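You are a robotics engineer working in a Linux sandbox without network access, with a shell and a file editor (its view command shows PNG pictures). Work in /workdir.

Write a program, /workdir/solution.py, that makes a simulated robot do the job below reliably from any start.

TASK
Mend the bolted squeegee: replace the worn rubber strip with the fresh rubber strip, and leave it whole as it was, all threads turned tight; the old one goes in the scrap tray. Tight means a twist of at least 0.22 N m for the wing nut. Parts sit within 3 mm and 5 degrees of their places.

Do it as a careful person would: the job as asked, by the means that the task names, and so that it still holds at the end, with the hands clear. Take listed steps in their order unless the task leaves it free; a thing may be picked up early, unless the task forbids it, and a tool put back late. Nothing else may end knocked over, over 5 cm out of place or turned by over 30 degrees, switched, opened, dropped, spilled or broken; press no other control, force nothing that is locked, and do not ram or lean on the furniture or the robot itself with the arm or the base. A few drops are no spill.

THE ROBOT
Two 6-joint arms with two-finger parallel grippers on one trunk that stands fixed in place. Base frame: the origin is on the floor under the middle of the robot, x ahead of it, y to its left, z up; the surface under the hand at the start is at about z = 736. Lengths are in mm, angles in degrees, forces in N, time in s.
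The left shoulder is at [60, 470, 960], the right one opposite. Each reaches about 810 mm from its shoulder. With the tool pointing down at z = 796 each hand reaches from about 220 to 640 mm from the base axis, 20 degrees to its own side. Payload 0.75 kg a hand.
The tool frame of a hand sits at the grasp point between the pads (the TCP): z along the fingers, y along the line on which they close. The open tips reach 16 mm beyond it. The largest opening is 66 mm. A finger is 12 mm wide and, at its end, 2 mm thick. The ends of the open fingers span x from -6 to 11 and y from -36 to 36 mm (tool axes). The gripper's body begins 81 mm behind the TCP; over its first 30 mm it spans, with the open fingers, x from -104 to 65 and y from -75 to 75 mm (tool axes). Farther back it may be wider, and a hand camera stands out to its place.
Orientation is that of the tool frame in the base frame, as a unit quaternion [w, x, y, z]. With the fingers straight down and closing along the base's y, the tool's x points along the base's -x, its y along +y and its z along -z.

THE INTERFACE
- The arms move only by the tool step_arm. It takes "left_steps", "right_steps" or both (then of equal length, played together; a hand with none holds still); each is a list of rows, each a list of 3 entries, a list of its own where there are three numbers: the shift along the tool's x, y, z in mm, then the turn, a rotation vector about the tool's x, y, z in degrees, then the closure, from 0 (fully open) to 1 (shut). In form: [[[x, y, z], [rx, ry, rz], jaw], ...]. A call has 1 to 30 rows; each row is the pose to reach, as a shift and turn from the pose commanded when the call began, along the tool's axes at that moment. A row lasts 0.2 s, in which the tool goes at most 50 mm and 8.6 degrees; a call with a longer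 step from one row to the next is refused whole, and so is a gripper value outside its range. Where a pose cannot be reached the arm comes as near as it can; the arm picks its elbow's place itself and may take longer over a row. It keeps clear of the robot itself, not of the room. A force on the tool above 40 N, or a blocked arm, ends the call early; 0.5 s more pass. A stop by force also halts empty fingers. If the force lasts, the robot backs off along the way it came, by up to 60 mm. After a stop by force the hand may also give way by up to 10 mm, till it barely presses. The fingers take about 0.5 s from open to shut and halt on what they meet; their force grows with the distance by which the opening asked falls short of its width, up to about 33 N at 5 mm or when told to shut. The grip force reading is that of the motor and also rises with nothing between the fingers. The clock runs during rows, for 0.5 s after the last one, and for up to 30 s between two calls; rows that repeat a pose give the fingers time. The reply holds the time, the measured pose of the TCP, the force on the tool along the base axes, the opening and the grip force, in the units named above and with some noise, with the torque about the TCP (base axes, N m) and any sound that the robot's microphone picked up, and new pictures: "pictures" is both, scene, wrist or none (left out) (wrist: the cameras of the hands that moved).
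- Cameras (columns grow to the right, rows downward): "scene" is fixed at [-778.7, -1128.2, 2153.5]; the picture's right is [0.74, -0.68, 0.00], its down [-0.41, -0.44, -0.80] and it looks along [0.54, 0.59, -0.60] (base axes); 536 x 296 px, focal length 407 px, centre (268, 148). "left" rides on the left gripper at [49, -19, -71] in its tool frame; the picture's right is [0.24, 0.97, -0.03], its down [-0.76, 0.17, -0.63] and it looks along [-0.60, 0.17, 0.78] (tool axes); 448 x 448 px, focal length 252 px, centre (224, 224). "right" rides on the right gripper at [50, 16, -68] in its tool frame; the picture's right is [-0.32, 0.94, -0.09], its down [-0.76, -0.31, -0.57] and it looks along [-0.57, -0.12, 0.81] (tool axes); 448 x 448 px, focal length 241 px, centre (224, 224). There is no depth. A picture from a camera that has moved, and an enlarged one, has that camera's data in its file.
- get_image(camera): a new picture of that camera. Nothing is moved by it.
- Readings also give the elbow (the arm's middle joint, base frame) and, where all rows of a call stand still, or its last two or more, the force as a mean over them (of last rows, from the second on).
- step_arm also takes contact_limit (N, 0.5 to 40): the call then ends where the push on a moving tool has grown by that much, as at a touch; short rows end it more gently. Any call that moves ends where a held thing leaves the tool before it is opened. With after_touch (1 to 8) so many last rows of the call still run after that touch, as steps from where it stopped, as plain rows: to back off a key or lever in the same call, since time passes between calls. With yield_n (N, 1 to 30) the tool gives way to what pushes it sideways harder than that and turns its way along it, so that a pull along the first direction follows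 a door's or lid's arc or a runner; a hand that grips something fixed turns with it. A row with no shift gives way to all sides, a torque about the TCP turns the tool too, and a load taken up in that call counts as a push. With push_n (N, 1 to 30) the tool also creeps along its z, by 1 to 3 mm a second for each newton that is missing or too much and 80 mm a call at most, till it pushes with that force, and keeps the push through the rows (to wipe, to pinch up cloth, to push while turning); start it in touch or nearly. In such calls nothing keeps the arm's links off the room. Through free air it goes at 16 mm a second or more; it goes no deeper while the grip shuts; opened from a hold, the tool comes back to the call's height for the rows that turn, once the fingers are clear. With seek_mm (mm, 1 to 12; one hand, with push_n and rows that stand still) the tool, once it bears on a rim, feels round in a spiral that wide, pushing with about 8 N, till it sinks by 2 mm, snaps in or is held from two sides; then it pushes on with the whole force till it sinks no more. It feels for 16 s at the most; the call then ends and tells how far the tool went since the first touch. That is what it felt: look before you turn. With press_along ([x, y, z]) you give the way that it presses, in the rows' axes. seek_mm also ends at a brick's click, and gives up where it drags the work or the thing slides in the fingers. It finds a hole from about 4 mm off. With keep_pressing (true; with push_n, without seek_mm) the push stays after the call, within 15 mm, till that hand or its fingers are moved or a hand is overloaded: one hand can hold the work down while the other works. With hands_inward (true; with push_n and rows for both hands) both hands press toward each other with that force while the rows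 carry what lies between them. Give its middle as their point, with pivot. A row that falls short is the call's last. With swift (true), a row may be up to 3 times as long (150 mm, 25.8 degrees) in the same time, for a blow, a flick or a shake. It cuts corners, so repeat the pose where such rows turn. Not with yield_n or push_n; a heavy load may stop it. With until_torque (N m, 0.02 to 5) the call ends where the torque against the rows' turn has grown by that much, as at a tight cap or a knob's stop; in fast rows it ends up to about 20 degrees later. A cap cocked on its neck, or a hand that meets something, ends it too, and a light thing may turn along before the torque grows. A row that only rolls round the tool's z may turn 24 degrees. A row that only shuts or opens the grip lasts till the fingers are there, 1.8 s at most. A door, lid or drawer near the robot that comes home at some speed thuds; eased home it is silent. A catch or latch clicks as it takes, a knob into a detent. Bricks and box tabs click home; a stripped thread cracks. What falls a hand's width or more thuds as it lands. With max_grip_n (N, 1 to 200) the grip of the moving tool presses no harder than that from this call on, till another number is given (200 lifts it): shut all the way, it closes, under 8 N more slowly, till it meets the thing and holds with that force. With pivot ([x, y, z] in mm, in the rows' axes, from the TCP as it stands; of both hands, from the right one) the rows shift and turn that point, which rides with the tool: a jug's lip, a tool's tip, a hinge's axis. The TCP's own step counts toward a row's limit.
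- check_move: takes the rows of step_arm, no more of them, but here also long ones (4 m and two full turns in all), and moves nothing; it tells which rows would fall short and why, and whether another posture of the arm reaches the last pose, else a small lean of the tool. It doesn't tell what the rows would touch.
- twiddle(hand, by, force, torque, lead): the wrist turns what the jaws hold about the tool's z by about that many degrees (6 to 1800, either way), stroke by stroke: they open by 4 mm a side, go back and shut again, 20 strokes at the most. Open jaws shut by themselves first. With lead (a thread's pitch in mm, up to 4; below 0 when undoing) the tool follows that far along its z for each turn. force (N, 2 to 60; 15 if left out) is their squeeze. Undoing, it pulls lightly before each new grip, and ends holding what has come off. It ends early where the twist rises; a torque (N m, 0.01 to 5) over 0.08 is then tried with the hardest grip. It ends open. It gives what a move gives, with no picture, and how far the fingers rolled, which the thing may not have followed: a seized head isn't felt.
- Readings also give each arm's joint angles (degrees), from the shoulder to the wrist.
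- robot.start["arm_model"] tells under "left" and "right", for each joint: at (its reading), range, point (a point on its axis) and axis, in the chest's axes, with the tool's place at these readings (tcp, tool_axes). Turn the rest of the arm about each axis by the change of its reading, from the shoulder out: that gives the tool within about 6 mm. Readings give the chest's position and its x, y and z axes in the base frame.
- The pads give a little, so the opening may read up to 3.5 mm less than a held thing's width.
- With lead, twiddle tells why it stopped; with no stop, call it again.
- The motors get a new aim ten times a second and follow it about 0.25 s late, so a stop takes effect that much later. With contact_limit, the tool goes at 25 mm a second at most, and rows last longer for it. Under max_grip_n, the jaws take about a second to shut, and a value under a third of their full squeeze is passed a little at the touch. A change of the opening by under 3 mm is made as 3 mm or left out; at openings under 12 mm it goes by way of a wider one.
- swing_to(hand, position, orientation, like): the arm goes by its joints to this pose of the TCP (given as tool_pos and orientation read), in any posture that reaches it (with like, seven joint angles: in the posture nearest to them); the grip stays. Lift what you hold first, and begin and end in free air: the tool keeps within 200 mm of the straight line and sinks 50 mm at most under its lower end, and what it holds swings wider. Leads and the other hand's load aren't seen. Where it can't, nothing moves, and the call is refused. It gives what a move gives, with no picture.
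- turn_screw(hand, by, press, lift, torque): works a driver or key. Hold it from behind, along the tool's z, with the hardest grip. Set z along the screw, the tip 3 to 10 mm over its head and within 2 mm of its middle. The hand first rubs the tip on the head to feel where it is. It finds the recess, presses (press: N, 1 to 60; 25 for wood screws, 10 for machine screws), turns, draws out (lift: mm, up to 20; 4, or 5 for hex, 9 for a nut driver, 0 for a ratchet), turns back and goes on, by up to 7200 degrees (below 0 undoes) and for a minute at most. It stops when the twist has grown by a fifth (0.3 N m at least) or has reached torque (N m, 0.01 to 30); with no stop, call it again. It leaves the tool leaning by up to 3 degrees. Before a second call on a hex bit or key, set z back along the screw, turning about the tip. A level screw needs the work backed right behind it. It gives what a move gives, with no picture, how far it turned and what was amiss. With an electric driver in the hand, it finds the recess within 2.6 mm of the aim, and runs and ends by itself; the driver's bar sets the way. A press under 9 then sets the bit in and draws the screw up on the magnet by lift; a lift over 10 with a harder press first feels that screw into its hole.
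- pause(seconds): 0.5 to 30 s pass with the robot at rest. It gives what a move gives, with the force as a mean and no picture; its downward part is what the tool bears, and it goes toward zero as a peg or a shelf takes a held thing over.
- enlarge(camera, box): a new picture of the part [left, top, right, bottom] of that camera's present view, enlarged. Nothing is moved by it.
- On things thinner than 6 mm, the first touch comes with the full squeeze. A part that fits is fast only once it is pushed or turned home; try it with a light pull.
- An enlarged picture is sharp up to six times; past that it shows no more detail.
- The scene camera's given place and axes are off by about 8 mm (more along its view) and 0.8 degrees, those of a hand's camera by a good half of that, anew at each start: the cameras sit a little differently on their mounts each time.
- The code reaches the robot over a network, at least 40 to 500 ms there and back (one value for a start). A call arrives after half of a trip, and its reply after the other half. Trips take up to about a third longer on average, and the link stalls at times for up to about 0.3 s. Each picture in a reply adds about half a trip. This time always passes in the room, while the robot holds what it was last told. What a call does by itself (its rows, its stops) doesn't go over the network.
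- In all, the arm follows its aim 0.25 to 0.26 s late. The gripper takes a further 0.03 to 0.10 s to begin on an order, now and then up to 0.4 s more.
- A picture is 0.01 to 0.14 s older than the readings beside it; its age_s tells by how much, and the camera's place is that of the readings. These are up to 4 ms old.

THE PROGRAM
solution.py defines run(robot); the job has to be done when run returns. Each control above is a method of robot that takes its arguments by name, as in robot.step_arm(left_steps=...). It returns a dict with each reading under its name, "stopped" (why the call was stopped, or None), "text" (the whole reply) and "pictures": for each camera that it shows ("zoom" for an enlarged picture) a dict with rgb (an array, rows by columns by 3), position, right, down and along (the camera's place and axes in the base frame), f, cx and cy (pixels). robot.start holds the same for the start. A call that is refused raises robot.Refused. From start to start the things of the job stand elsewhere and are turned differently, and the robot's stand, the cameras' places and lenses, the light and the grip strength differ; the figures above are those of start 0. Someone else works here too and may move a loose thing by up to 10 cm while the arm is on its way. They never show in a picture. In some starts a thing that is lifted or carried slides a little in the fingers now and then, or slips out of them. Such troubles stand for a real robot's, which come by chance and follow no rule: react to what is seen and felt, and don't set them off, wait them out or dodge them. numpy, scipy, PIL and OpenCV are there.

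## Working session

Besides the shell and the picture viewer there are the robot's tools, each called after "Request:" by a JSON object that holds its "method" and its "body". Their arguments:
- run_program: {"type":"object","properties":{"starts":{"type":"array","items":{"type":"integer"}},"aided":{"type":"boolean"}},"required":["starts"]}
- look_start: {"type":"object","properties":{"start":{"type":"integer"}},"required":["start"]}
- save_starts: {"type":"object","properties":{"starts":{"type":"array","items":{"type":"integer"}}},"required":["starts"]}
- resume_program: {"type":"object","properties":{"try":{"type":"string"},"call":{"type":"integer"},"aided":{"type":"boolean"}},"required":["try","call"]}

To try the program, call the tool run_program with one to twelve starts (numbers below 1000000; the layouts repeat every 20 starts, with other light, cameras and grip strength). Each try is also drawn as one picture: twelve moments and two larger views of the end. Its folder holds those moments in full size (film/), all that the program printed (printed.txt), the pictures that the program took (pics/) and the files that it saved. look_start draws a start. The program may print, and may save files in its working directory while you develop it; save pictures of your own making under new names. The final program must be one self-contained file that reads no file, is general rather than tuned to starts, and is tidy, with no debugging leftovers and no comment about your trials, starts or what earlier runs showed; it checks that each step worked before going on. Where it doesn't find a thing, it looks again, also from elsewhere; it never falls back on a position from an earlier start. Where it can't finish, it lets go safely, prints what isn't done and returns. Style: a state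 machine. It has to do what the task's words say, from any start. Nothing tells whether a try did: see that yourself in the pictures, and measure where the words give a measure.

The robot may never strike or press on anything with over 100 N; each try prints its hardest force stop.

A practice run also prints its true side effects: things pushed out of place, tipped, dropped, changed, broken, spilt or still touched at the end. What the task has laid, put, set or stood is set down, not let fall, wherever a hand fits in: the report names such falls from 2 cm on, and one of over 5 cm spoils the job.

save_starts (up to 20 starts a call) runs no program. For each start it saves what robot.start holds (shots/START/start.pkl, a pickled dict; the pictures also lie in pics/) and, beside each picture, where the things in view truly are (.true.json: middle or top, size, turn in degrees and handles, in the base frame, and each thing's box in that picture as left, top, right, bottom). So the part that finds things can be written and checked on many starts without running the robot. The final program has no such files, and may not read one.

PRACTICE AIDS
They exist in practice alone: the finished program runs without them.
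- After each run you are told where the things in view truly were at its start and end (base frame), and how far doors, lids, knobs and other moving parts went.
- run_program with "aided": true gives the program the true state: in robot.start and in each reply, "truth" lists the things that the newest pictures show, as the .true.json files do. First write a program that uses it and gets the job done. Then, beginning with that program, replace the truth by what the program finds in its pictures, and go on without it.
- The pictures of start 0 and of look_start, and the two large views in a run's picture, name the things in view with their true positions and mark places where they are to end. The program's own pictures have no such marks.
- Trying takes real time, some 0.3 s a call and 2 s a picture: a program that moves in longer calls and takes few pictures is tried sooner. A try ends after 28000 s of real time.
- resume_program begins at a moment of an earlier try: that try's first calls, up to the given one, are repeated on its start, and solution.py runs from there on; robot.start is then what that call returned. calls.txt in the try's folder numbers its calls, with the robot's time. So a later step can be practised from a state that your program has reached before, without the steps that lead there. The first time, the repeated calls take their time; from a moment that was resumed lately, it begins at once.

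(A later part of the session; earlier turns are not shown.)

```bash
cd /workdir && sed -n 420,811p src/5_job.py
```

```text
        handle.lost = True
        arm.move(self.home @ grasp, 4)
        handle.put(level(arm.pose @ inv(grasp)))
        arm.grip(width + 12)
        arm.rise(40)
        handle.lost = False
        self.observe(handle, arm)
        if self.strayed():
            raise Setback("the squeegee has not come along")
        return self.choose

    def draw_near(self):
        """Slides a loose part, with the tool leaning toward it, till the upright tool reaches it."""
        part = self.part
        arm, shift = self.arm_for(part), self.shortfall(part)
        tips = frame(apply(part.pose, part.hold))
        lean = frame(turn=np.cross((0, 0, 1), unit(shift)) * min(1 + norm(shift) / 2, 25))
        grasp = inv(level(part.pose)) @ arm.handier(up(-3) @ tips @ lean @ inv(tips) @ self.grasp(part))
        self.straddle(arm, part, lambda: level(part.pose) @ grasp, part.width + 15)
        # A flat part would roll over in a grip that leans sideways, so it is pushed by one finger.
        sideways = part not in self.scene.nuts and abs(unit(shift) @ arm.pose[:3, 1]) > .55
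        arm.grip(part.width + 3 if sideways else 0)
        part.lost = True
        slide = frame(unit(shift) * min(norm(shift) + 6, 45))
        arm.move(slide @ arm.pose, 5)
        part.put(slide @ part.pose)
        arm.grip(part.width + 12)
        arm.rise(40)
        part.lost = False
        self.observe(part, arm)
        if norm(self.shortfall(part)) >= norm(shift):
            raise Setback(f"the {part.name} has come no nearer")
        return self.choose

    def unscrew(self):
        """Turns a nut up till it rises no more, and lifts it off."""
        scene, arm, nut = self.scene, self.left, self.part
        nut.astray, nut.fast, nut.twist = False, False, 0.
        rise = PITCH * scene.scale / 2
        wrist = self.face_nut(-1)
        heights = [nut.local[2, 3] - nut.seat[2]]
        for _ in range(28):
            if self.stroke(-1, wrist):
                self.swing_back(wrist)
                self.wrench(-1, 2.4 * TIGHT)
                heights = []
                if self.strayed():
                    raise Setback("the squeegee turns along with the wing nut")
            elif len(heights) > 3 and heights[-1] > 3 and np.polyfit(range(4), heights[-4:], 1)[0] < .4 * rise:
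                nut.thread = np.mean(heights[-2:])
                nut.put(frame(nut.pose[:3, 3] * (0, 0, 1) + arm.pose[:3, 3] * (1, 1, 0), (0, 0, heading(arm.pose))))
                self.lift_off()
                return self.choose
            heights.append(self.swing_back(wrist))
        raise Setback("the wing nut does not come up its stud")

    def pick(self):
        """Takes up a part, with the wrist turned so that it can also set it on the studs.

        Where the wrist allows, a strip is taken the way round in which the camera sees past it to the squeegee's grip.
        """
        scene, part = self.scene, self.part
        arm = self.arm_for(part)

        def strain(turn):
            grasp = self.grasp(part) @ spin(turn)
            seated = self.left.in_reach(level(scene.handle.pose) @ frame(part.seat) @ inv(part.pose) @ grasp)
            return max(abs(arm.wrist(grasp)), abs(arm.wrist(seated)) if part in (scene.fresh, scene.bar) else 0)

        part.hold[1] = 0
        if part is scene.worn and part.carrier is scene.handle:
            # A short strip comes off the studs best when held by its bend, a long one by its middle.
            by_bend = scene.scale + (0, .02, -.02)[part.tries % 3] < SHORT
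            part.hold[1] = (BENDS[0] - 2.5) * scene.scale * by_bend
        elif part.astray and part.carrier is None and part not in scene.nuts:
            grasps = {y: frame(y * part.pose[:3, 1]) @ self.grasp(part) for y in (0, 20, -20, 40, -40)}
            part.hold[1] = min(grasps, key=lambda y: scene.crowding(part, grasps[y]) + abs(y) / 10)
        part.tries += 1
        over_studs = part is scene.fresh or part is scene.worn and part.carrier is scene.handle
        turn = 180 if over_studs and strain(180) < WRIST_RANGE else min((0, 180), key=strain)
        offset = spin(turn) @ frame((0 if part in scene.nuts else -PAD[0], 0, 0))
        self.straddle(arm, part, lambda: self.grasp(part) @ offset, part.width + 14)
        self.close(arm, part.width)
        if part.carrier is scene.handle:
            self.lift_off()
        else:
            part.attach(arm)
            scene.bend(part, HANGING)
            arm.rise(25, 4)
        part.astray = part is not scene.worn and part.hold[1] != 0
        if part in scene.strips:
            view = arm.look()
            scene.find_bend(part, view)
            scene.face(part, view)
        self.observe(part, arm)
        return self.choose

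    def pick_tipped(self):
        """Takes up a part that has tipped over: a nut by its wing tips, down at the ground, a flat part by its faces."""
        scene, part = self.scene, self.part
        arm, nut = self.arm_for(part), part in scene.nuts

        def goal(choice):
            lengthwise = heading(part.pose @ spin(90))
            if nut:
                return self.pinch(part, WING_TIPS, lengthwise + np.copysign(90, part.pose[2, 0]), choice)
            place = apply(part.pose, part.hold * (1, 0, 1) + (0, 25, 0))
            return over(up(TIPS), place, lengthwise + choice) @ frame((-PAD[0], 0, 0))

        part.tries, part.astray = part.tries + 1, True
        choice = min((LEAN, LEAN / 2, 0, -LEAN / 2) if nut else (0, 180), key=lambda c: arm.strain(goal(c)) - 3 * c * nut)
        self.straddle(arm, part, lambda: goal(choice), part.width + 12)
        if nut:
            arm.press(STEADY)
        self.close(arm, part.width if nut else 9 * scene.scale)
        if not nut:
            upright = -np.degrees(np.arctan(part.pose[2, 2] / part.pose[2, 0]))
            part.put(part.pose @ frame(part.hold, (0, upright, 0)) @ frame(-part.hold))
        part.attach(arm)
        scene.bend(part, FLAT)
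        arm.rise(45, 5)
        scene.track(part, arm.look())
        return self.choose

    def fish_out(self):
        """Pinches a hemmed-in nut from where there is room, and lays it on its spot with the wings toward the robot."""
        scene, arm, nut = self.scene, self.left, self.part

        def goal(yaw, shift):
            return self.pinch(nut, HUB_MIDDLE, heading(scene.handle.pose) + yaw) @ frame((shift, 0, 0))

        def cost(choice):
            return 100 * scene.crowding(nut, goal(*choice)) + 30 * abs(choice[1]) + arm.strain(goal(*choice))

        shifts = range(-6, 7, 2)
        yaw, shift = min(product(range(0, 360, 30), shifts), key=cost)
        arm.opening = nut.width + 10
        self.travel(arm, up(35) @ goal(yaw, shift - PAD[0]))
        scene.track(nut, arm.look())
        yaw, shift = min(product([yaw], shifts), key=cost)
        arm.move(up(25) @ goal(yaw, shift - PAD[0]), 8)
        arm.move(goal(yaw, shift - PAD[0]), 3)
        nut.lost = True
        arm.grip(0)
        if arm.gap < 2.5:
            raise Setback("the fingers have missed the wing nut")
        spot = apply(scene.board.pose, nut.spot + (0, 0, TIPS + 4))
        carries = [frame(spot, (0, 0, turn)) @ frame(-arm.pose[:3, 3]) for turn in range(0, 360, 30)]
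        carry = min(carries, key=lambda carry: arm.strain(carry @ arm.pose) + 200 * (carry @ nut.pose)[0, 2])
        self.travel(arm, arm.in_reach(carry @ arm.pose))
        nut.put(carry @ nut.pose)
        arm.grip(nut.width + 10)
        arm.rise(40)
        self.find_again(nut)
        if self.hemmed_in(nut):
            raise Setback("the wing nut is still hemmed in")
        return self.choose

    def park(self):
        """Sets the held part down on its spot on the parts board."""
        scene, arm, part = self.scene, self.left, self.part

        def goal(turn):
            return self.tool_for_setting(level(scene.board.pose) @ frame(part.spot, (0, 0, turn)))

        turn = min((0, 180), key=lambda turn: arm.strain(goal(turn)))
        above = over(up(140), scene.board.pose[:3, 3], heading(goal(turn)) + 180)
        self.travel(arm, arm.in_reach(above @ frame((30, 0, 0))))
        self.observe(scene.board, arm)
        self.travel(arm, up(25) @ goal(turn))
        scene.track(part, arm.look())
        arm.move(up(10) @ goal(turn), 8)
        arm.move(up(-.5) @ goal(turn), 2)
        part.attach(None)
        part.lost = part.astray = False
        scene.bend(part, RESTING)
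        arm.grip(part.width + 10)
        arm.rise(30)
        self.observe(part, arm)
        return self.choose

    def hand_over(self):
        """Holds the worn strip on edge between the arms, where the right hand takes it beside the left."""
        scene, left, right, worn = self.scene, self.left, self.right, self.part
        right.rest()
        right.grip(OPEN)
        right.move(over(up(scene.table), (300, -330, 250)))
        place = (350, 0, scene.table + 180)
        offer = left.handier(frame(place, (90, 0, 0)))
        self.travel(left, frame((0, 120, 0)) @ over(np.eye(4), place, heading(left.pose) + 180))
        left.move(frame((0, 120, 0)) @ offer)
        left.move(offer)
        scene.bend(worn, FLAT)
        self.observe(worn, left)
        taken_at = apply(inv(worn.local), PAD)[1]
        hold = frame((worn.hold[0], taken_at - 28 * np.sign(taken_at), 10 * scene.scale - TIPS), (0, 0, 90))
        hold = inv(worn.pose) @ right.handier(worn.pose @ hold) @ frame((-PAD[0], 0, 0))
        right.move(worn.pose @ hold @ up(-120))
        for distance in (70, 25):
            right.move(worn.pose @ hold @ up(-distance))
            if not scene.track_roughly(worn, right.look(), worn.pose):
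                raise Setback("the right hand does not see the worn strip")
        right.move(worn.pose @ hold @ up(-15), 8)
        right.move(worn.pose @ hold, 5)
        right.settle(worn.pose @ hold, 1.2, 1.2, 1.5, 1.5)
        self.close(right, worn.width)
        worn.attach(right)
        left.grip(OPEN)
        left.move(left.pose @ up(-120))
        self.withdraw(left)
        return self.scrap

    def scrap(self):
        """Lays the worn strip in the tray."""
        scene, arm, worn = self.scene, self.right, self.part
        upside_down = worn.local[2, 2] > 0

        def goal(turn):
            lying = frame((0, 0, TRAY_FLOOR + 7), (0, 0, turn)) @ frame(turn=(0, 180 * upside_down, 0))
            return self.tool_for_setting(level(scene.tray.pose) @ lying @ frame(-worn.shape[0].middle))

        turn = min((0, 180), key=lambda turn: arm.strain(goal(turn)))
        # Held crosswise, the strip leaves both ends of the tray in view.
        crosswise = over(level(scene.tray.pose), (0, 0, 130))
        arm.move(arm.handier(arm.in_reach(crosswise), arm.wrist(arm.in_reach(goal(turn))) / 2))
        scene.bend(worn, -HANGING if upside_down else HANGING)
        scene.track(worn, self.observe(scene.tray, arm))
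        arm.move(arm.in_reach(up(80) @ goal(turn)))
        arm.move(up(38) @ goal(turn), 8)
        arm.move(goal(turn), 5)
        worn.attach(None)
        worn.put(worn.turned((180 * upside_down, 0, 0)))
        worn.lost, worn.astray = False, True
        scene.bend(worn, FLAT)
        arm.grip(worn.width + 7)
        arm.rise(90)
        self.observe(worn, arm)
        if not self.in_tray(worn):
            raise Setback("the worn strip does not lie in the tray")
        worn.attach(scene.tray)
        worn.astray = False
        self.withdraw(arm)
        return self.choose

    def fit_on(self):
        """Lowers the held part over the studs. A nut is also given its first turn."""
        scene, arm, part = self.scene, self.left, self.part
        nut, turn, aim = part in scene.nuts, 0., np.array(REAIM[part.misses % len(REAIM)])
        part.fast, part.twist = False, 0.
        top, bottom = STUD_TOP * scene.scale, part.seat[2] + part.thread

        def goal(height, aside=0.):
            return self.tool_for(level(scene.handle.pose) @ frame((*aim + (aside, part.seat[1]), height), (0, 0, turn)))

        if nut:
            turn = error(goal(top), self.facing(goal(top)[:3, 3], 1))[5]
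        self.travel(arm, goal(top + 10) @ frame((-10, 0, 0)) if nut else goal(top + 18, ASIDE))
        self.observe(part, arm)
        view = self.observe(scene.handle, arm)
        if tilt(part.local) < 172:
            part.astray = True
            raise Setback(f"the {part.name} has turned in the fingers")
        if nut:
            aim = aim + scene.stud_offset(part, arm.zoom(view, apply(part.pose, (0, 0, -3)) + 3 * arm.pose[:3, 0], 64))
        arm.move(goal(top + 10), 8)
        for height in (8, 4):
            arm.settle(goal(top + height), across=.6, yaw=.4)
            scene.track(scene.handle, self.observe(part, arm))
        arm.dip(goal(top - 1))
        if nut:
            self.work_in()
        else:
            self.lower(goal(top - 10))
        if abs(arm.gap - part.width) > 6:
            part.attach(None)
            part.lost = True
            raise Setback(f"the {part.name} has twisted out of the fingers")
        if not self.is_on(top - 2) or nut and not self.first_turn(top):
            part.misses += 1
            self.lift_off()
            raise Setback(f"the {part.name} does not go onto the studs")
        if not nut:
            self.lower(goal(bottom))
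        scene.seat(part)
        arm.grip(part.width + 12)
        arm.rise(40)
        return self.choose

    def press_home(self):
        """Presses the strip or the bar down round each stud, till it is felt to lie flat there."""
        scene, arm, part = self.scene, self.left, self.part
        top = (NUT_SEAT if part is scene.bar else BAR_SEAT) * scene.scale
        arm.grip(14)
        for _ in range(3):
            proud = []
            for nut in scene.nuts:
                goal = over(level(scene.handle.pose), (0, nut.seat[1], top + TIPS), part.yaw)
                goal = arm.handier(goal, arm.angles[5]) @ frame((-PAD[0], 0, 0))
                arm.move(up(35) @ goal)
                arm.move(up(2) @ goal, 4)
                arm.press(SEATING)
                proud.append(arm.pose[2, 3] - goal[2, 3])
                arm.move(up(35) @ goal, 10)
            if max(np.abs(proud)) < 4:
                self.observe(part, arm)
                part.fast = True
                return self.choose
        part.lost = part.astray = True
        raise Setback(f"the {part.name} does not lie flat on the studs")

    def screw_on(self):
        """Runs a nut down by its wings till it is snug."""
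        nut, fall = self.part, PITCH * self.scene.scale / 2
        wrist = self.face_nut(1)
        heights = [nut.local[2, 3] - nut.seat[2]]
        while not self.stroke(1, wrist):
            heights.append(self.swing_back(wrist))
            if len(heights) > 6 and np.mean(heights[-7:-5]) - np.mean(heights[-2:]) < 2 * fall:
                nut.astray = True
                raise Setback("the wing nut does not run down its stud")
        if self.swing_back(wrist) > max(nut.thread - 2.5, 2):
            nut.astray = True
            raise Setback("the wing nut jams on its stud")
        nut.twist = TIGHT
        return self.choose

    def tighten(self):
        """Tightens the snug nut. Where that fails, the margin is cut for the next time."""
        nut = self.part
        self.face_nut(1)
        nut.fast = self.wrench(1, nut.twist)
        if not nut.fast:
            nut.twist = max(.95 * nut.twist, .8 * TIGHT)
            raise Setback("the wing nut is not yet tight")
        return self.choose

    def inspect(self):
        """Looks the mended squeegee over, and takes the hand away."""
        scene, arm = self.scene, self.left
        self.travel(arm, arm.in_reach(over(level(scene.handle.pose), (0, 0, 130))))
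        self.observe(scene.handle, arm)
        self.withdraw(arm)
        print("Done: the fresh strip is clamped, the wing nuts are tight and the worn strip is in the scrap tray.")

    def recover(self):
        """Notes what the hands still hold, and gets them clear of the work and of each other."""
        for arm in (self.right, self.left):
            arm.rest()
            part = self.held(arm)
            if part and abs(arm.gap - part.width) > 6:
                part.lost = True
                if arm.gap < 2.5:
                    part.attach(None)
            if not self.held(arm):
                arm.grip(max(arm.opening, self.scene.worn.width + 8))
            if arm.pose[2, 2] > -.5:
                arm.move(arm.pose @ up(-60))
                self.withdraw(arm)
            elif arm is self.right and not self.held(arm):
                self.withdraw(arm)
            else:
                arm.rise(max(0., self.scene.table + CRUISE - arm.pose[2, 3]))
        return self.choose

    def give_up(self):
        """Sets down what is held, takes the hands away and tells what is not done."""
        for arm, set_down in ((self.right, self.scrap), (self.left, self.park)):
            self.part = self.held(arm)
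            with suppress(Setback, arm.robot.Refused):
                if self.part:
                    set_down()
            with suppress(Setback, arm.robot.Refused):
                if self.held(arm):
                    arm.rise(self.scene.table + 65 - arm.pose[2, 3], 5)
            with suppress(Setback, arm.robot.Refused):
                arm.grip(OPEN)
                self.withdraw(arm)
        for part in self.scene.parts:
            if not self.done(part):
                print(f"Not done: the {part.name} is not", "in the scrap tray." if part is self.scene.worn else "fast in its place.")


def run(robot):
    job = Job(robot)
    state = job.survey
    while state:
        try:
            state = state()
        except (Setback, robot.Refused) as trouble:
            print(f"Setback in {state.__name__}: {trouble}")
            state = job.recover if job.setbacks < SETBACKS else job.give_up
            job.setbacks += KNOCK if "force" in str(trouble) else 1
```

```bash
cd /workdir && cat src/3_arm.py src/4_scene.py
```

```text
# -------------------------------------------------------------------- arms

JOINTS = [0, 1, 3, 4, 5, 6]                             # the moving joints among the seven readings
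STIFFNESS = np.array([4.6, 4.6, 4., 2.4, 2.4, .22])     # N m for each degree that a joint trails
OPEN, TIPS = 66., 16.                                   # widest opening; fingertips beyond the TCP
PAD = np.array([4.5, 0, 13])                            # where a pad bears on a flat part
REACH = 575.                                            # farthest that a wrist works from its shoulder
FRONT = 252.                                            # least x at which an upright tool clears the trunk


class Arm:
    """One arm with its camera. It aims beyond each goal by what friction holds back."""

    def __init__(self, robot, side):
        self.robot, self.side = robot, side
        model, chest = robot.start["arm_model"][side], np.array(robot.start["chest position"])
        self.home, self.limits = np.array(model["at"])[JOINTS], np.array(model["range"])[JOINTS]
        self.points, self.axes = np.array(model["point"])[JOINTS] + chest, unit(np.array(model["axis"])[JOINTS])
        self.tool_at_home = frame(model["tcp"] + chest, rotvec(np.transpose(model["tool_axes"])))
        self.camera = inv(self.tool_at_home) @ camera_pose(robot.start["pictures"][side])
        self.camera_found = False
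        self.wrist_place = apply(inv(self.tool_at_home), self.points[4])
        self.offsets = np.zeros(6)
        self.opening = OPEN
        self.note(robot.start)
        self.rest()

    def forward(self, angles):
        """The tool's pose at these joint angles, and how it changes with each."""
        pose, axes, points = np.eye(4), [], []
        for axis, point, turn in zip(self.axes, self.points, rot(self.axes * (angles - self.home)[:, None])):
            axes.append(pose[:3, :3] @ axis)
            points.append(apply(pose, point))
            pose = pose @ np.vstack([np.c_[turn, point - turn @ point], [0, 0, 0, 1]])
        pose = pose @ self.tool_at_home
        return pose, np.hstack([np.radians(np.cross(axes, pose[:3, 3] - points)), axes]).T

    def solve(self, goal, angles):
        """Joint readings, near the given ones, at which the tool truly stands at the goal."""
        for _ in range(60):
            pose, rates = self.forward(angles + self.offsets)
            miss = error(pose, goal)
            if abs(miss).max() < 1e-3:
                return angles
            step = np.linalg.solve(rates.T @ rates + 1e-3 * np.eye(6), rates.T @ miss)
            angles = angles + step * min(1, 15 / abs(step).max())
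        raise Setback(f"the {self.side} hand cannot reach its goal")

    def path(self, goal, step):
        """Joint angles along the straight way to the goal; the wrist rolls the way its range allows."""
        shift = goal[:3, 3] - self.pose[:3, 3]
        normal = np.cross(self.pose[:3, 2], goal[:3, 2])
        lean = unit(normal) * np.degrees(np.arctan2(norm(normal), self.pose[:3, 2] @ goal[:3, 2]))
        shares = np.linspace(0, 1, int(max(norm(shift) / step, norm(lean) / 6)) + 2)[1:]
        path = [self.angles]
        for share in shares:
            pose = frame(turn=lean * share) @ self.pose
            pose[:3, 3] = self.pose[:3, 3] + shift * share
            path.append(self.solve(pose, path[-1]))
        path = np.array(path)
        roll = heading(inv(pose) @ goal) * np.sign(self.axes[5] @ self.tool_at_home[:3, 2])
        path[1:, 5] += shares * (wrap(path[-1, 5] + roll) - path[-1, 5])
        finer = np.linspace(0, 1, max(len(path), int(abs(path[-1, 5] - path[0, 5]) / 24)))
        return np.transpose([np.interp(finer, np.r_[0, shares], joint) for joint in path.T])

    def wrist(self, goal):
        """The last joint's angle at the goal. That of the left arm falls as the tool rolls about its z."""
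        return self.path(goal, 100)[-1, 5]

    def handier(self, pose, wrist=0.):
        """The pose or its half turn, whichever brings the last joint nearer to the given angle."""
        return min((pose, pose @ spin(180)), key=lambda goal: abs(self.wrist(goal) - wrist))

    def shortfall(self, place, margin):
        """The level shift that brings a place within reach of the upright tool, with a margin."""
        out = (place - self.points[0]) * (1, 1, 0)
        return unit(out) * min(0, REACH - margin - norm(out)) + (max(0, FRONT + margin - place[0]), 0, 0)

    def in_reach(self, pose):
        """The pose, shifted level as far as the arm needs to reach it."""
        out = apply(pose, self.wrist_place) - self.points[1]
        distance = np.clip(norm(out[:2]), 230, np.sqrt(REACH ** 2 - out[2] ** 2))
        return frame((*(unit(out[:2]) * distance - out[:2]), 0)) @ pose

    def strain(self, pose):
        """A measure of how hard the pose is to take."""
        reached = self.in_reach(pose)
        return 10 * norm(error(pose, reached)) + abs(self.wrist(reached))

    def note(self, reply):
        def read(name):
            return np.array(reply[f"{self.side}_{name}"], float)

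        tool = frame(read("tool_pos"), Rotation.from_quat(np.roll(read("orientation"), -1)).as_rotvec(degrees=True))
        angles = read("joint angles")[JOINTS]
        pose, rates = self.forward(angles)
        self.angles = angles + np.linalg.solve(rates.T @ rates + .3 * np.eye(6), rates.T @ error(pose, tool))
        self.gap = float(read("finger_gap"))
        self.correct(self.offsets)

    def correct(self, offsets):
        """Takes the joints to stand this far from their readings."""
        self.offsets = offsets
        self.pose, self.rates = self.forward(self.angles + offsets)

    def lead(self, angles, way):
        """How far the command has to run ahead of joints that move up (1) or down (-1), or rest (0)."""
        stretch = norm(self.forward(angles)[0][:2, 3] - self.points[0, :2]) / 1000 - .24
        rising = np.array([.12, .2 - 1.8 * stretch, .15, .12, .2, .2])
        falling = np.array([-.12, -1.3 - 5.5 * stretch, -.75, -.12, -.2, -.2])
        return (rising + falling) / 2 + way * (rising - falling) / 2

    def rest(self):
        """Commands the arm to where it stands, so that the commanded pose is known again after a stop of either arm."""
        angles = np.clip(self.angles + self.lead(self.angles, 0), *(self.limits + (1, -1)).T)
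        pose = self.forward(angles)[0]
        try:
            self.note(self.robot.swing_to(
                hand=self.side, position=pose[:3, 3].tolist(), like=np.insert(angles, 2, 0).tolist(),
                orientation=np.roll(Rotation.from_matrix(pose[:3, :3]).as_quat(), 1).tolist()))
            self.command = pose
        except self.robot.Refused:
            self.command = self.forward(self.angles)[0]

    def play(self, rows, **options):
        """One call, of rows given as (pose relative to the commanded one, opening). Tells whether torque ended it."""
        turns = np.unwrap([rotvec(pose) for pose, _ in rows], period=360, axis=0).round(4).tolist()
        steps = [[pose[:3, 3].round(4).tolist(), turn, 1 - opening / OPEN] for (pose, opening), turn in zip(rows, turns)]
        reply = self.robot.step_arm(**{f"{self.side}_steps": steps}, **options)
        self.note(reply)
        self.command, self.opening = self.command @ rows[-1][0], rows[-1][1]
        stop = reply["stopped"] or next((f"{key}: {reply[key]}" for key in reply if "out of reach" in key), None)
        if stop:
            self.rest()
            if "torque grew" not in stop:
                raise Setback(stop)
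        return bool(stop)

    def aim(self, commands, wiggle=0.):
        """Commands these joint angles one after the other. A wiggle of the wrist keeps a part from binding on the studs."""
        poses = [self.command]
        for angles in [angles + (0, 0, 0, 0, 0, wiggle * (-1) ** k) for k, angles in enumerate(commands[:-1])] + commands[-1:]:
            last = poses[-1]
            change = inv(last) @ self.forward(angles)[0]
            count = int(max(norm(change[:3, 3]) / 48, norm(rotvec(change)) / 8.3)) + 1
            poses += [last @ frame(change[:3, 3] * k / count, rotvec(change) * k / count) for k in range(1, count + 1)]
        for first in range(1, len(poses), 20):
            self.play([(inv(self.command) @ pose, self.opening) for pose in poses[first:first + 20]])

    def move(self, goal, step=25., wiggle=0.):
        """Goes straight to the goal."""
        path = self.path(goal, step)
        ways = np.clip(np.diff(path, axis=0) * (len(path) - 1) / .15, -1, 1)
        commands = [angles + self.lead(angles, way) for angles, way in zip(path[1:], ways)]
        self.aim(commands + commands[-1:], wiggle)

    def rise(self, height, step=10., wiggle=0.):
        self.move(up(height) @ self.pose, step, wiggle)

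    def settle(self, goal, across=.4, height=1., lean=1., yaw=.5):
        """Nudges the fewest joints that will do until the tool is this near the goal."""
        allowed = np.array([across, across, height, lean, lean, yaw])
        boost = np.zeros(6)
        for _ in range(10):
            miss, rates = error(self.pose, goal) / allowed, self.rates / allowed[:, None]
            if max(norm(miss[:2]), *abs(miss[2:])) < 1:
                return
            steps = [np.linalg.lstsq(rates * used, miss, rcond=None)[0] * used for used in product((0, 1), repeat=6)][1:]
            step = min(steps, key=lambda s: (norm(miss - rates @ s) / .6) ** 4 + norm(.09 * rates[:, s != 0]) ** 2)
            way, wanted = np.sign(step), self.angles + step
            command = wanted + self.lead(self.angles, way) + boost
            self.aim([command + way * .3, command - way * [.12, .25, .25, .15, .2, .2]])
            boost = np.clip(boost + .5 * abs(way) * np.clip(wanted - self.angles, -.4, .4), -.7, .7)

    def grip(self, opening, force=200):
        self.play([(np.eye(4), min(opening, OPEN))] * 3, max_grip_n=force)

    def roll(self, angle, step=23.5, **options):
        angles = np.linspace(0, angle, int(abs(angle) / step) + 2)[1:]
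        return self.play([(spin(a), self.opening) for a in angles], **options)

    def press(self, force):
        """Bears straight down with about this force."""
        give = np.degrees(self.rates[2]) * -force / 1000 / STIFFNESS * [0, 1, 1, 0, 0, 0]
        self.aim([self.angles + self.lead(self.angles, np.sign(give)) + give] * 2)

    def dip(self, goal, depth=3.):
        """Sinks through the goal, from this far above it to as far below.

        The shoulder moves alone, so that friction cannot bend the way.
        """
        shoulder = np.eye(6)[1]
        self.settle(frame(self.rates[:3, 1] / self.rates[2, 1] * depth) @ goal, across=.35, height=.8, yaw=.3)
        turn = (goal[2, 3] - depth - self.pose[2, 3]) / self.rates[2, 1]
        command = self.solve(self.command, self.angles - self.offsets) + self.offsets
        command[1] = self.angles[1] + self.lead(self.angles, np.sign(turn))[1]
        self.aim([command + shoulder * turn * share for share in np.linspace(0, 1, 8)], 1.)

    def look(self):
        picture = self.robot.get_image(camera=self.side)["pictures"][self.side]
        return View(picture, self.pose @ self.camera, [(finger_shape(self.gap), self.pose)])

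    def zoom(self, view, point, half):
        centre = np.clip(view.pixel(apply(inv(view.eye), point)), half, view.size - half).astype(int)
        reply = self.robot.enlarge(camera=self.side, box=np.r_[centre - half, centre + half].tolist())
        return View(reply["pictures"]["zoom"], view.eye, view.fingers)

    def find_camera(self):
        """Measures where the camera sits on the hand, from the open fingers' outline."""
        view, shape, spread = self.look(), finger_shape(OPEN, FINGER), (3, 3, 3, .3, .3, .3)
        view.fingers = []
        guesses = [self.pose @ frame((x, y, 0)) for x in (-6, 0, 6) for y in (-5, 5)]
        pose = best_fit([view], shape, guesses, spread, (), (25, 14, 8, 4, 3))[0]
        pose[:3, :3] = self.pose[:3, :3]
        views = [view] + [self.zoom(view, apply(pose, (2, y, 4)), 56) for y in (-36, 36)]
        pose, share = fit(views, shape, pose, spread, (), (12, 6, 4, 3))
        if share > .5:
            self.camera, self.camera_found = inv(pose) @ view.eye, True


# ------------------------------------------------------------------- scene

TABLE_HEIGHT = 736.                      # until it has been measured
SCANT = 30                               # points of an outline that are too few to judge by

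# How far a guess may be off (along and about the thing's axes), and how far edges are sought (pixels).
SEARCHED = (25, 25, 30, 4, 4, 6), (14, 9, 6, 4, 3)
FALLEN = (6, 6, 6, 10, 10, 10), (12, 9, 6, 4, 3, 3)
ROUGH = (15, 15, 12, 2, 2, 6), (30, 20, 12, 7, 4, 3)
NEAR = (3, 3, 2, .5, .5, 3), (16, 10, 6, 4, 3)
SPUN = (1.5, 1.5, 1.5, .5, .5, 12), (9, 6, 4, 3)
HELD = (2, 2, 2, 3, 3, 3), (10, 6, 4, 3)
PLAY = (1, 1, .01, .01, .01, .01), (14, 9, 6, 4, 3)
GRIPPED = (1, 1, .5, 2, 3, 3), (10, 6, 4, 3)

# How parts lie that have tipped over: a nut on one wing or both, propped up or cocked on a stud;
# a flat part against something or on edge.
ON_SIDE = [frame((0, 0, 7.1), (0, lean, 0)) @ spin(roll) for lean, roll in ((90, -18), (90, 18), (75, -40), (75, 40))] + \
    [frame((0, 0, height), (0, lean, 0)) for height, lean in ((20.5, 180), (12.3, 121), (20, 60), (26, 38))]
ON_EDGE = [frame((0, 0, 10 - roll / 7), (0, roll, 0)) for roll in (-85, -55, -30, 30, 55, 85)]


class Thing:
    """Something that lies loose, or rides on a carrier: another thing or a hand.

    sure is the share of its outline that has to show. bulk stands for it while other things are looked at.
    """

    def __init__(self, name, shape, sure, bulk=None):
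        self.name, self.shape, self.sure, self.bulk = name, shape, sure, bulk
        self.carrier = self.local = None
        self.lost = self.astray = False

    @property
    def pose(self):
        return self.local if self.carrier is None else self.carrier.pose @ self.local

    @property
    def leans(self):
        return tilt(self.pose) > 8

    @property
    def known(self):
        return self.local is not None and getattr(self.carrier, "known", True)

    def turned(self, turn):
        """Its pose after a turn about its middle."""
        middle = self.shape[0].middle
        return self.pose @ frame(middle, turn) @ frame(-middle)

    def put(self, pose):
        self.local = pose if self.carrier is None else inv(self.carrier.pose) @ pose

    def attach(self, carrier):
        pose = self.pose
        self.carrier = carrier
        self.put(pose)


class Part(Thing):
    """A part of the squeegee: its seat there, its spot on the board, and where the fingertips take it."""

    def __init__(self, name, shape, sure, seat, spot, hold, yaw, width, bulk=None):
        super().__init__(name, shape, sure, bulk)
        self.seat, self.spot, self.hold = np.array([seat, spot, hold], float)
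        self.yaw, self.width = yaw, width
        self.thread, self.twist, self.tries, self.misses = 0., 0., 0, 0
        self.fast = False


class Scene:
    """Where the things are, as far as the cameras have shown it."""

    def __init__(self):
        def strip(name, stuff, droop, x):
            shape = strip_shape(stuff, self.bend_at, (droop, droop))
            return Part(name, shape, .55, (0, 0, STRIP_SEAT), (x, 0, REST_TOP), (-12, 0, 3), 90, 48)

        self.scale, self.table, self.bend_at = 1., TABLE_HEIGHT, BENDS[0]
        self.handle = Thing("squeegee", handle_shape(), .55)
        self.board = Thing("parts board", board_shape(), .4)
        self.tray = Thing("scrap tray", tray_shape(TRAY_TOP), .45, tray_shape(TRAY_FLOOR))
        self.worn, self.fresh = strip("worn strip", WORN, FLAT, 127), strip("fresh strip", FRESH, RESTING, -93)
        self.bar = Part("clamp bar", bar_shape(), .45, (0, 0, BAR_SEAT), (-30, 0, REST_TOP), (0, 0, 2.8), 90, 24,
                        bar_shape() + bar_shadow())
        self.nuts = [Part("wing nut", nut_shape(), .45, (0, y, NUT_SEAT), (70, 1.15 * y, BOARD_TOP), (0, 0, 8.5), 0,
                          WING_SPAN, nut_room()) for y in STUDS]
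        self.strips = [self.worn, self.fresh]
        self.parts = [*self.strips, self.bar, *self.nuts]
        self.things = [self.handle, self.board, self.tray, *self.parts]
        for part in (self.worn, self.bar, *self.nuts):
            self.seat(part)

    def resize(self, factor):
        self.scale *= factor
        for thing in (self.handle, self.board, *self.parts):
            thing.shape = moved(thing.shape, scale=factor)
            thing.bulk = thing.bulk and moved(thing.bulk, scale=factor)
        for part in self.parts:
            part.seat, part.spot, part.hold, part.width = (size * factor for size in (part.seat, part.spot, part.hold, part.width))
            if part.carrier is self.handle:
                self.seat(part)

    def bend(self, part, droop):
        """Lets a strip's ends droop, but for one whose bend is between the fingers."""
        if part in self.strips:
            taken_at = apply(inv(part.local), PAD)[1] / self.scale if isinstance(part.carrier, Arm) else 0
            droops = [droop * (taken_at * side < self.bend_at - 7) for side in (-1, 1)]
            part.shape = moved(strip_shape(part.shape[0].stuff, self.bend_at, droops), scale=self.scale)

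    def find_bend(self, part, view):
        """Sees where a strip bends as it hangs in the hand."""
        def share(bend_at):
            self.bend_at = bend_at
            self.bend(part, HANGING)
            return fit([view], part.shape, part.pose, HELD[0], self.others(part), HELD[1])[1]

        self.bend_at = max(BENDS, key=share)
        self.bend(part, HANGING)

    def droops(self, part, view):
        """How far each end of a held strip is bent down."""
        def share(droop, side):
            solids = moved(strip_shape(part.shape[0].stuff, self.bend_at, (droop, droop)), scale=self.scale)
            for solid in solids:
                solid.traced = solid.middle[1] * side > 10
            return fit([view], solids, part.pose, (1, .7, .7, .3, 3, 2), self.others(part), (5, 4, 3))[1]

        return [max(range(-15, 31, 3), key=lambda droop: share(droop, side) - abs(droop) / 500) for side in (-1, 1)]

    def find_length(self, sights):
        """Sees how long the tray is for its width, and gives its sights anew."""
        def refit(length):
            self.tray.shape = tray_shape(TRAY_TOP, length)
            return [fit([view], self.tray.shape, pose, ROUGH[0]) for _, _, view, pose in sights]

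        length = max(np.arange(220, 266, 2.5), key=lambda length: sum(share for _, share in refit(length)))
        return [(*sight[:3], pose) for sight, (pose, _) in zip(sights, refit(length))]

    def seat(self, part):
        part.carrier, part.local = self.handle, frame(part.seat + (0, 0, part.thread))
        self.bend(part, FLAT)

    def whole(self, thing):
        """The thing's shape together with all that rides on it."""
        return thing.shape + [solid for part in self.parts if part.carrier is thing
                              for solid in moved(part.bulk or part.shape, part.local)]

    def others(self, thing):
        return [(other.bulk or other.shape, other.pose) for other in self.things
                if other.known and not other.lost and thing not in (other, other.carrier)]

    def crowding(self, part, tool):
        """How far other things stand above the fingertips of a tool that straddles a part."""
        tips = apply(tool, [(along, side * (part.width / 2 + out), TIPS)
                            for side, out, along in product((-1, 1), (2, 5, 8), range(-10, 11, 4))])
        eye = tips.mean(0) + (0, 0, 3000)
        depth = cast([(shape, frame(-eye) @ pose) for shape, pose in self.others(part)], unit(tips - eye))[0]
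        return max(0, *(norm(tips - eye, axis=1) - depth))

    def locate(self, thing, view, guesses, doubt, margin=0., favour=0.):
        """Updates the thing's pose if the view shows it near one of the guesses; gives how well it does, or 0."""
        pose, share = best_fit([view], self.whole(thing), guesses, doubt[0], self.others(thing), doubt[1], favour=favour)
        if share < thing.sure + margin:
            return 0.
        thing.put(pose)
        return share

    def track(self, thing, view):
        """Finds the thing about where it was."""
        if isinstance(thing.carrier, Arm):
            return self.track_held(thing, view)
        if self.handle in (thing, thing.carrier):
            return self.track_handle(view, thing.pose) and (thing not in self.nuts or self.track_nut(thing, view))
        if thing.leans:
            return self.track_leaning(thing, view)
        if thing in self.nuts:
            return self.track_nut(thing, view)
        if thing in self.parts:
            return self.locate(thing, view, [level(thing.pose)], NEAR)
        return self.track_roughly(thing, view, level(thing.pose))

    def track_leaning(self, thing, view, margin=0.):
        return self.locate(thing, view, [thing.turned((0, angle, 0)) for angle in (0, -12, 12)], FALLEN, margin, .03)

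    def track_roughly(self, thing, view, guess):
        shifted = [frame(view.eye[:3, :2] @ shift) @ guess for shift in product((0, -16, 16), repeat=2)]
        return self.locate(thing, view, shifted[:1], ROUGH, .2) or self.locate(thing, view, shifted, ROUGH)

    def track_handle(self, view, pivot):
        """The squeegee can turn about the part that is worked on, or be nudged."""
        before, pivot = level(self.handle.pose), level(pivot)
        turned = [pivot @ spin(angle) @ inv(pivot) @ before for angle in sorted(range(-42, 43, 7), key=abs)]
        nudged = [before @ spin(way) @ frame((9, 0, 0), (0, 0, -way)) for way in range(0, 360, 60)]
        return self.locate(self.handle, view, [before], NEAR, .17) or \
            self.locate(self.handle, view, turned + nudged, NEAR, favour=.12)

    def stands(self, view, pivot):
        """Whether the squeegee still stands flat on the table, rather than lifted, dragged or tipped over its back edge.

        A view in which the held part hides nearly all of its outline does not count against it.
        """
        before, edge = level(self.handle.pose), frame((76 * self.scale, 0, 0))
        shape, others = self.whole(self.handle), self.others(self.handle)
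        if len(view.edges(shape, before, others, 3)[0]) < SCANT:
            return True
        tipped = [before @ edge @ frame(turn=(0, angle, 0)) @ inv(edge) for angle in (4, 8, 12)]
        pose, share = best_fit([view], shape, tipped, HELD[0], others, HELD[1])
        flat = self.track_handle(view, pivot) > (max(share - .1, 0) if tilt(pose) > 2.5 else 0)
        shift = error(before, self.handle.pose)
        if flat and abs(shift[2]) < 2.7 and norm(shift[:2]) < 15:
            return True
        self.handle.put(before)
        return False

    def track_held(self, part, view):
        """A part can slide along the pads and turn between them."""
        slides = [part.carrier.pose @ frame((x, 0, TIPS), (0, turn, 0)) @ up(-TIPS) @ part.local
                  for turn, x in product((0, -15, 15), (0, -6, 6, -12, 12))]
        return self.locate(part, view, slides[:5], GRIPPED if part in self.nuts else HELD, .72 - part.sure, .06) or \
            self.locate(part, view, slides, FALLEN, favour=.06)

    def track_nut(self, nut, view):
        share = self.locate(nut, view, [level(nut.pose) @ spin(angle) for angle in range(-80, 81, 20)], SPUN)
        if share and nut.carrier is self.handle:
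            aside = frame((*(nut.local[:2, 3] - nut.seat[:2]), 0))
            self.handle.local, nut.local = self.handle.local @ aside, inv(aside) @ nut.local
        return share

    def stud_offset(self, nut, view):
        """How far the held nut's stud is from where the squeegee's outline puts it, as the strip and the bar have play."""
        guess = level(self.handle.pose) @ frame(nut.seat * (1, 1, 0))
        others = [(part.shape, part.pose) for part in (self.fresh, self.bar, nut)]
        pose, share = fit([view], moved([stud_shape()], scale=self.scale), guess, PLAY[0], others, PLAY[1])
        return (inv(guess) @ pose)[:2, 3] * (share > .4)

    def search(self, thing, view, place, span):
        """Finds the thing anywhere within span of a place. A fallen part may lie on other things or have tipped over."""
        def guesses(postures):
            return [guess for posture in postures
                    for guess in view.search(self.whole(thing), ground @ posture, self.others(thing), span, span / 70)]

        ground = frame((*place, self.table + (BOARD_TOP if thing in self.parts else 0)))
        fallen = thing.astray
        upright = guesses([up(0), up(12), up(24)] if fallen else [up(0)])
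        if fallen:
            upright.append(self.handle.pose @ frame(thing.seat))
        if thing is self.board:
            upright.append(level(self.fresh.pose) @ frame(-self.fresh.spot))
        share = self.locate(thing, view, upright, FALLEN if fallen else SEARCHED, .15)
        # A nut on its wings looks much like an upright one, so the better fit decides.
        if fallen and (thing in self.nuts or not share):
            tipped = guesses(ON_SIDE if thing in self.nuts else ON_EDGE)
            if self.locate(thing, view, tipped, FALLEN, max(share - thing.sure, 0)):
                share = self.track_leaning(thing, view, .1)
        return share and self.face(thing, view)

    def face(self, thing, view):
        """Sees which way round a thing is. On a strip only the holes show it, so it takes a close view to be sure."""
        return self.locate(thing, view, [thing.pose, thing.turned((0, 0, 180))], HELD)


def calibrate(arm, sights):
    """Joint offsets and a size factor that make all sights of each standing thing agree, and what is left over.

    A sight is (thing, joint readings, view, the thing's pose by that view).
    """
    things = list(dict.fromkeys(sight[0] for sight in sights))

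    def pose_of(thing, unknowns):
        x, y, z, yaw = unknowns[7:].reshape(-1, 4)[things.index(thing)]
        return level(thing.pose) @ frame((x, y, z), (0, 0, yaw))

    def misses(unknowns):
        found = []
        for thing, angles, view, pose in sights:
            seen = inv(view.eye) @ pose
            seen[:3, 3] *= 1 + unknowns[6] / 100
            miss = error(arm.forward(angles + unknowns[:6])[0] @ arm.camera @ seen, pose_of(thing, unknowns))
            found.append(miss / (.5, .5, .5, .3, .3, .25))
        return np.r_[unknowns[:7] / (.3, .5, .7, 1, 1.2, 3, 8), np.ravel(found)]

    result = least_squares(misses, np.zeros(7 + 4 * len(things)), loss="soft_l1")
    return result.x[:6], 1 + result.x[6] / 100, {thing: pose_of(thing, result.x) for thing in things}, result.fun[7:].std()
```

```bash
cd /workdir && sed -n 150,227p src/1_shapes.py && cat mk.sh && cat dev/mk258.py && cat dev/harness.py | head -150 && cat dev/sub.py
```

```text
def disc(y, z, radius, stuff):
    return lathe(y, [(radius, z - .03), (radius, z + .03)], stuff)


def moved(solids, pose=np.eye(4), scale=1.):
    return [Solid(apply(pose, solid.points * scale), solid.stuff, solid.traced) for solid in solids]


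# Sizes before scaling. Each part's origin is the middle of its (middle) hole on its underside;
# the squeegee's is on the table under the middle stud, with x toward its grip.
STUDS = (0, 70, -70)                       # the middle nut goes on first: it keeps the bar on all three
STRIP_SEAT, BAR_SEAT, NUT_SEAT, STUD_TOP = 12, 21, 29, 40
BOARD_TOP, REST_TOP, TRAY_FLOOR, TRAY_TOP = 10.5, 19.5, 4, 29
SHORT = .97                                # scale under which a strip counts as short
BENDS = 33, 20                             # how far from its middle a short and a long strip bend
FLAT, RESTING, HANGING = 0., 3.5, 8.       # how far the ends droop
WING_SPAN, HUB_WIDTH, PITCH = 34.1, 14.2, 1.
HUB_MIDDLE, WING_TIPS = 7., 17.            # heights over a nut's foot


def stud_shape(y=0.):
    return lathe(y, [(3, STRIP_SEAT), (3, STUD_TOP - 1), (2, STUD_TOP)], STUD)


def handle_shape():
    return [block((-16, 76), (-100, 100), (0, 12), WOOD, 2), block((44.5, 76), (-100, 100), (4, 30), WOOD, 5.5),
            *map(stud_shape, STUDS)]


def strip_shape(stuff, bend, droops):
    solids = [block((-36, 12), (-bend - 1, bend + 1), (0, 9), stuff), disc(0, 9, 3.7, HOLE)]
    for side, droop in zip((-1, 1), droops):
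        hinge = frame((0, bend * side, 4.5))
        end = [block((-36, 12), ((bend - 1) * side, 100 * side), (0, 9), stuff), disc(70 * side, 9, 3.7, HOLE)]
        solids += moved(end, hinge @ frame(turn=(-droop * side, 0, 0)) @ inv(hinge))
    return solids


def bar_shape():
    """The bar's sides mirror the room, so only its top is traced."""
    return [block((-12, 12), (-100, 100), (7.95, 8), STEEL)] + [disc(y, 8, 3.7, HOLE) for y in STUDS]


def bar_shadow():
    """The strip's foot behind the bar, which lies too dark to be traced."""
    return [block((12, 15), (-100, 100), (-9, -8.5), BLIND, traced=False)]


def nut_shape():
    wing = ((5.2, 11.6), (11.4, 20.5), (WING_SPAN / 2, 19.5), (16.5, 10.9), (7, 1.2))
    return [lathe(0, [(HUB_WIDTH / 2, 0), (HUB_WIDTH / 2, 12)], BRASS), disc(0, 12, 3.36, HOLE), disc(0, 0, 3.36, HOLE)] + \
        [Solid([(x, side * y, z) for y, z in wing for x in (-1.95, 1.95)], BRASS) for side in (-1, 1)]


def nut_room():
    """The room that a nut may take up, whichever way its wings stand."""
    return [lathe(0, [(8, -1), (18, 10), (18, 23)], BLIND, False)]


def board_shape():
    rests = [block(xs, (y - 4.3, y + 4.3), (BOARD_TOP, REST_TOP), REST) for xs in ((-50, -11), (88, 141)) for y in (-35.5, 35.5)]
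    return [block((-155, 155), (-120, 120), (0, BOARD_TOP), BOARD)] + rests


def tray_shape(height, length=241.):
    posts = [lathe(y * (length / 2 - 6), [(5.5, 0), (6, 1), (6, height - 1), (5, height)], RED).points + (42 * x, 0, 0)
             for x, y in product((-1, 1), repeat=2)]
    return [Solid(np.vstack(posts), RED)]


def finger_shape(gap, stuff=BLIND):
    blade = ((16, (-.35, 9.6), (-.5, 1.1)), (-30, (-16.85, 18.5), (4.1, 21.8)))
    root = ((-28, (-18, 23), (2, 26)), (-65, (-32, 27), (3, 40)))
    return [Solid([(x, side * (gap / 2 + y), z) for z, xs, ys in cuts for x in xs for y in ys], kind, kind != BLIND)
            for side in (-1, 1) for cuts, kind in ((blade, stuff), (root, BLIND))]


#!/bin/bash
# mk.sh [dev|final|resume RUN_DIR CALL [EXP]]
cd /workdir; cat src/[1-9]_*.py > dev/main.py; python3 -m py_compile dev/main.py || exit 1
if [ "$1" = final ]; then cp dev/main.py solution.py; exit; fi
R=None; [ "$1" = resume ] && R="'/workdir/runs/$2/st/$3.pkl'"
X=None; [ -n "$4" ] && X="'$4'"
printf "import sys; sys.path.insert(0,'/workdir/dev')\nimport harness\ndef run(robot): harness.go(robot,$R,$X)\n" > solution.py
import sys,pickle,os,numpy as np
sys.path.insert(0,'/workdir/dev')
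import main as M; from main import *
R=object()
u=pickle.Unpickler(open('/workdir/runs/064_start258/st/25.pkl','rb'));u.persistent_load=lambda i:R;d,name=u.load()
sc=d['scene'];d['right'].offsets=np.full(6,1e-6)
sc.bar.bulk=moved(bar_shape()+bar_shadow(),scale=sc.scale)
sc.tray.local=frame((470,-168,sc.table),(0,0,-4));sc.worn.carrier,sc.worn.local=sc.tray,up(4)
sc.handle.put(frame((407,135,740.7),(0,0,-24.8)))
sc.board.local=frame((485,429.5,738.2),(0,0,3.6));sc.board.lost=False
sc.seat(sc.fresh)
for p in (sc.fresh,sc.bar,sc.nuts[0]): p.fast=True
for n in sc.nuts[1:]: n.thread=6.;sc.seat(n);n.lost=True
n=sc.nuts[2];n.carrier=None;n.local=frame((560.7,353.2,747.9),(0,0,3.4));n.lost=False
class P(pickle.Pickler):
    def persistent_id(s,o): return 'robot' if o is R else None
os.makedirs('/workdir/runs/063_start258/st',exist_ok=True)
P(open('/workdir/runs/063_start258/st/999.pkl','wb')).dump((d,'recover'))
import sys,pickle,time,traceback,os,types,io
sys.path.insert(0,'/workdir/dev')
from base import Log
import numpy as np, cv2
import main as M
from main import inv,rotvec,heading,level,error,apply
np.set_printoptions(precision=1,suppress=True,linewidth=220)
STATES='survey survey_tray unscrew pick park hand_over scrap fit_on screw_on tighten finish recover slide_home draw_near pick_tipped fish_out press_home inspect give_up'.split()
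def overlay(view,solids,pose,others,k=2):
    im=cv2.resize(view.rgb.astype(np.uint8),None,fx=k,fy=k,interpolation=cv2.INTER_CUBIC)
    try:
        P,px,n,a,b=view.edges(solids,pose,others,3);seen,w=view.match(px,n,a,b,3);good=(w>.3)&(abs(((seen-px)*n).sum(1))<1.2)
        for p,g in zip(px,good): cv2.circle(im,tuple(np.round(((p+.5)*k-.5)*8).astype(int)),9,(0,255,255) if g else (255,0,0),-1,cv2.LINE_AA,3)
    except Exception: pass
    return im
class P(pickle.Pickler):
    def persistent_id(s,o): return 'robot' if isinstance(o,Log) else None
def go(robot,resume=None,exp=None):
    real=sys.stdout;sys.stdout=open('out.txt','w',buffering=1);R=Log(robot);G={};os.makedirs('st',exist_ok=True);fits=open('fits.pkl','wb')
    def wrap(cls,name,after):
        f=getattr(cls,name)
        def g(*a,**k):
            n=R.n;r=f(*a,**k);after(r,n,*a,**k);return r
        g.__name__=name;setattr(cls,name,g)
    wrap(M.Arm,'move',lambda r,n,s,goal,*a,**k:print(R.n,s.side[0],'move',goal[:3,3],'err',error(s.pose,goal),'q5',round(s.angles[5])))
    wrap(M.Arm,'settle',lambda r,n,s,goal,*a,**k:R.n>n and print(R.n,s.side[0],'settle',R.n-n,error(s.pose,goal)))
    wrap(M.Arm,'grip',lambda r,n,s,o,*a,**k:print(R.n,s.side[0],'grip',round(o),s.gap))
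    wrap(M.Arm,'roll',lambda r,n,s,o,*a,**k:print(R.n,'roll',round(o),'q5',round(s.angles[5]),'STOP' if r else '',s.pose[:3,3],s.gap))
    wrap(M.Arm,'dip',lambda r,n,s,goal,*a,**k:print(R.n,'dip',error(s.pose,goal)))
    wrap(M.Scene,'droops',lambda r,n,*a:print(R.n,'droop',r))
    wrap(M.Arm,'press',lambda r,n,s,o,*a,**k:print(R.n,'press',o,s.pose[:3,3]))
    wrap(M.Arm,'find_camera',lambda r,n,s:print(R.n,'camera',r,s.camera[:3,3]))
    wrap(M,'calibrate',lambda r,n,*a:print('CAL',r[0],round(r[1],3),'left over',round(r[3],2)))
    def bf(r,n,views,solids,guesses,*a,**k): G['fit']=(r,views,solids,guesses,a)
    wrap(M,'best_fit',bf)
    def loc(r,n,s,thing,view,*a,**k):
        (pose,share),views,solids,guesses,st=G['fit']
        if pose is None: print(R.n,'  SEE',thing.name,'no guess');return
        g=min(guesses,key=lambda g:np.abs(error(g,pose)).sum())
        print(R.n,'  SEE',thing.name,'%.2f'%share,'' if r else 'FAIL',pose[:3,3],'h %.1f'%heading(pose),'d',error(g,pose),('loc '+str(thing.local[:3,3])) if thing.carrier else '')
        pickle.dump((R.n,thing.name,cv2.imencode('.jpg',overlay(views[0],solids,pose,st[1])[...,::-1],[1,80])[1],share,pose,views[0].eye,guesses,st[0],st[2:],[[([(x.points.astype('f4'),x.stuff,x.traced) for x in so],T) for so,T in B] for B in([(solids,pose)],st[1],views[0].fingers)]),fits);fits.flush()
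    wrap(M.Scene,'locate',loc)
    INJ=eval(open('/workdir/dev/inject').read());mv=M.Arm.move
    def move(s,goal,*a,**k):
        j=G.get('job');p=j and j.held(s);G['moves']=G.get('moves',0)+1
        I=p and next((i for i in INJ if i!='stop' and p.name.startswith(i[0])),None)
        if I and G['state']==I[1] and G['moves']>=I[2] and not (p.name[0:2]=='wi' and p.astray):
            INJ.remove(I);f=I[3];e=error(s.pose,goal)*f;g=M.frame(turn=e[3:])@s.pose;g[:3,3]=s.pose[:3,3]+e[:3];mv(s,g,*a,**k)
            if len(I)>4: mv(s,M.over(np.eye(4),s.pose[:3,3]+I[5],0,-I[4]))
            s.grip(s.gap+10);s.grip(0);raise M.Setback('the INJECTED slip')
        return mv(s,goal,*a,**k)
    M.Arm.move=move
    get=R.get_image
    def gi(**k):
        o=get(**k)
        if 'truth' in o: print(R.n,'    true',' '.join('%s%s/%.0f/%s'%(x['name'][:2],[round(c) for c in x['centre']],x['yaw'],x.get('tilt')) for x in o['truth'] if x['name'][:2] in('wi','cl','fr','wo','bo')))
        return o
    R.get_image=gi
    for name in STATES:
        if hasattr(M.Job,name):
            def mk(name,f):
                def g(s,*a):
                    print(R.n,'=== STATE',name,s.part and s.part.name);G.update(job=s,state=name,moves=0)
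                    if 'nutstop' in INJ and len(INJ)==1 and name=='unscrew' and not s.part.astray: raise SystemError('stop')
                    if 'stop' in INJ and name in('pick','screw_on') and s.part in s.scene.nuts and not s.part.astray and s.scene.bar.fast: raise SystemError('stop')
                    with open(f'st/{R.n}.pkl','wb') as h: P(h).dump((s.__dict__,name))
                    try: return f(s,*a)
                    except M.Setback as e: print(R.n,'!!! SETBACK',name,e);real.write(f'{R.n} {name}: {str(e)[4:40]}; ');raise
                g.__name__=name;return g
            setattr(M.Job,name,mk(name,getattr(M.Job,name)))
    if resume:
        u=pickle.Unpickler(open(resume,'rb'));u.persistent_load=lambda i:R;d,name=u.load();R.n=int(os.path.basename(resume)[:-4])
        for p in d['scene'].parts: p.__dict__.setdefault('fast',getattr(p,'tight',0) or p.carrier is d['scene'].handle and p not in d['scene'].nuts and d['scene'].worn.carrier is d['scene'].tray)
        if name=='recover': d['left'].note(robot.start);d['right'].note(robot.start)
        sc=d['scene'];sc.bar.bulk=M.moved(M.bar_shape()+M.bar_shadow(),scale=sc.scale)
        M.Job.__init__=lambda s,r:s.__dict__.update(d);sv=M.Job.survey
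        def first(s): M.Job.survey=sv;return getattr(s,name)
        M.Job.survey=first
    t=time.process_time();M.SETBACKS=int(open('/workdir/dev/limit').read())
    try:
        if exp:
            import importlib;j=M.Job(R);importlib.import_module(exp).go(j,R)
        else: M.run(R)
    except Exception: traceback.print_exc(file=sys.stdout);real.write("")
    print('END cpu',time.process_time()-t);real.write(os.popen('tail -n 2 out.txt | head -n 1').read()[:60])
import glob
def sub(a,b,n=1):
    hits=[f for f in sorted(glob.glob('/workdir/src/*.py')) if a in open(f).read()]
    assert len(hits)==1,(hits,a)
    s=open(hits[0]).read();assert n==0 or s.count(a)==n,(s.count(a),a);open(hits[0],'w').write(s.replace(a,b))
def method(name,text,indent=4):
    import re
    pat=re.compile(r'^'+' '*indent+r'def '+name+r'\(.*?(?=^ {0,%d}[^\s]|\Z)'%indent,re.S|re.M)
    hits=[f for f in sorted(glob.glob('/workdir/src/*.py')) if pat.search(open(f).read())]
    assert len(hits)==1,(hits,name)
    s=open(hits[0]).read();assert len(pat.findall(s))==1,name
    old=pat.search(s).group(0);tail=old[len(old.rstrip('\n')):]
    open(hits[0],'w').write(pat.sub(lambda m:(text.strip('\n')+tail) if text.strip() else '',s))
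```

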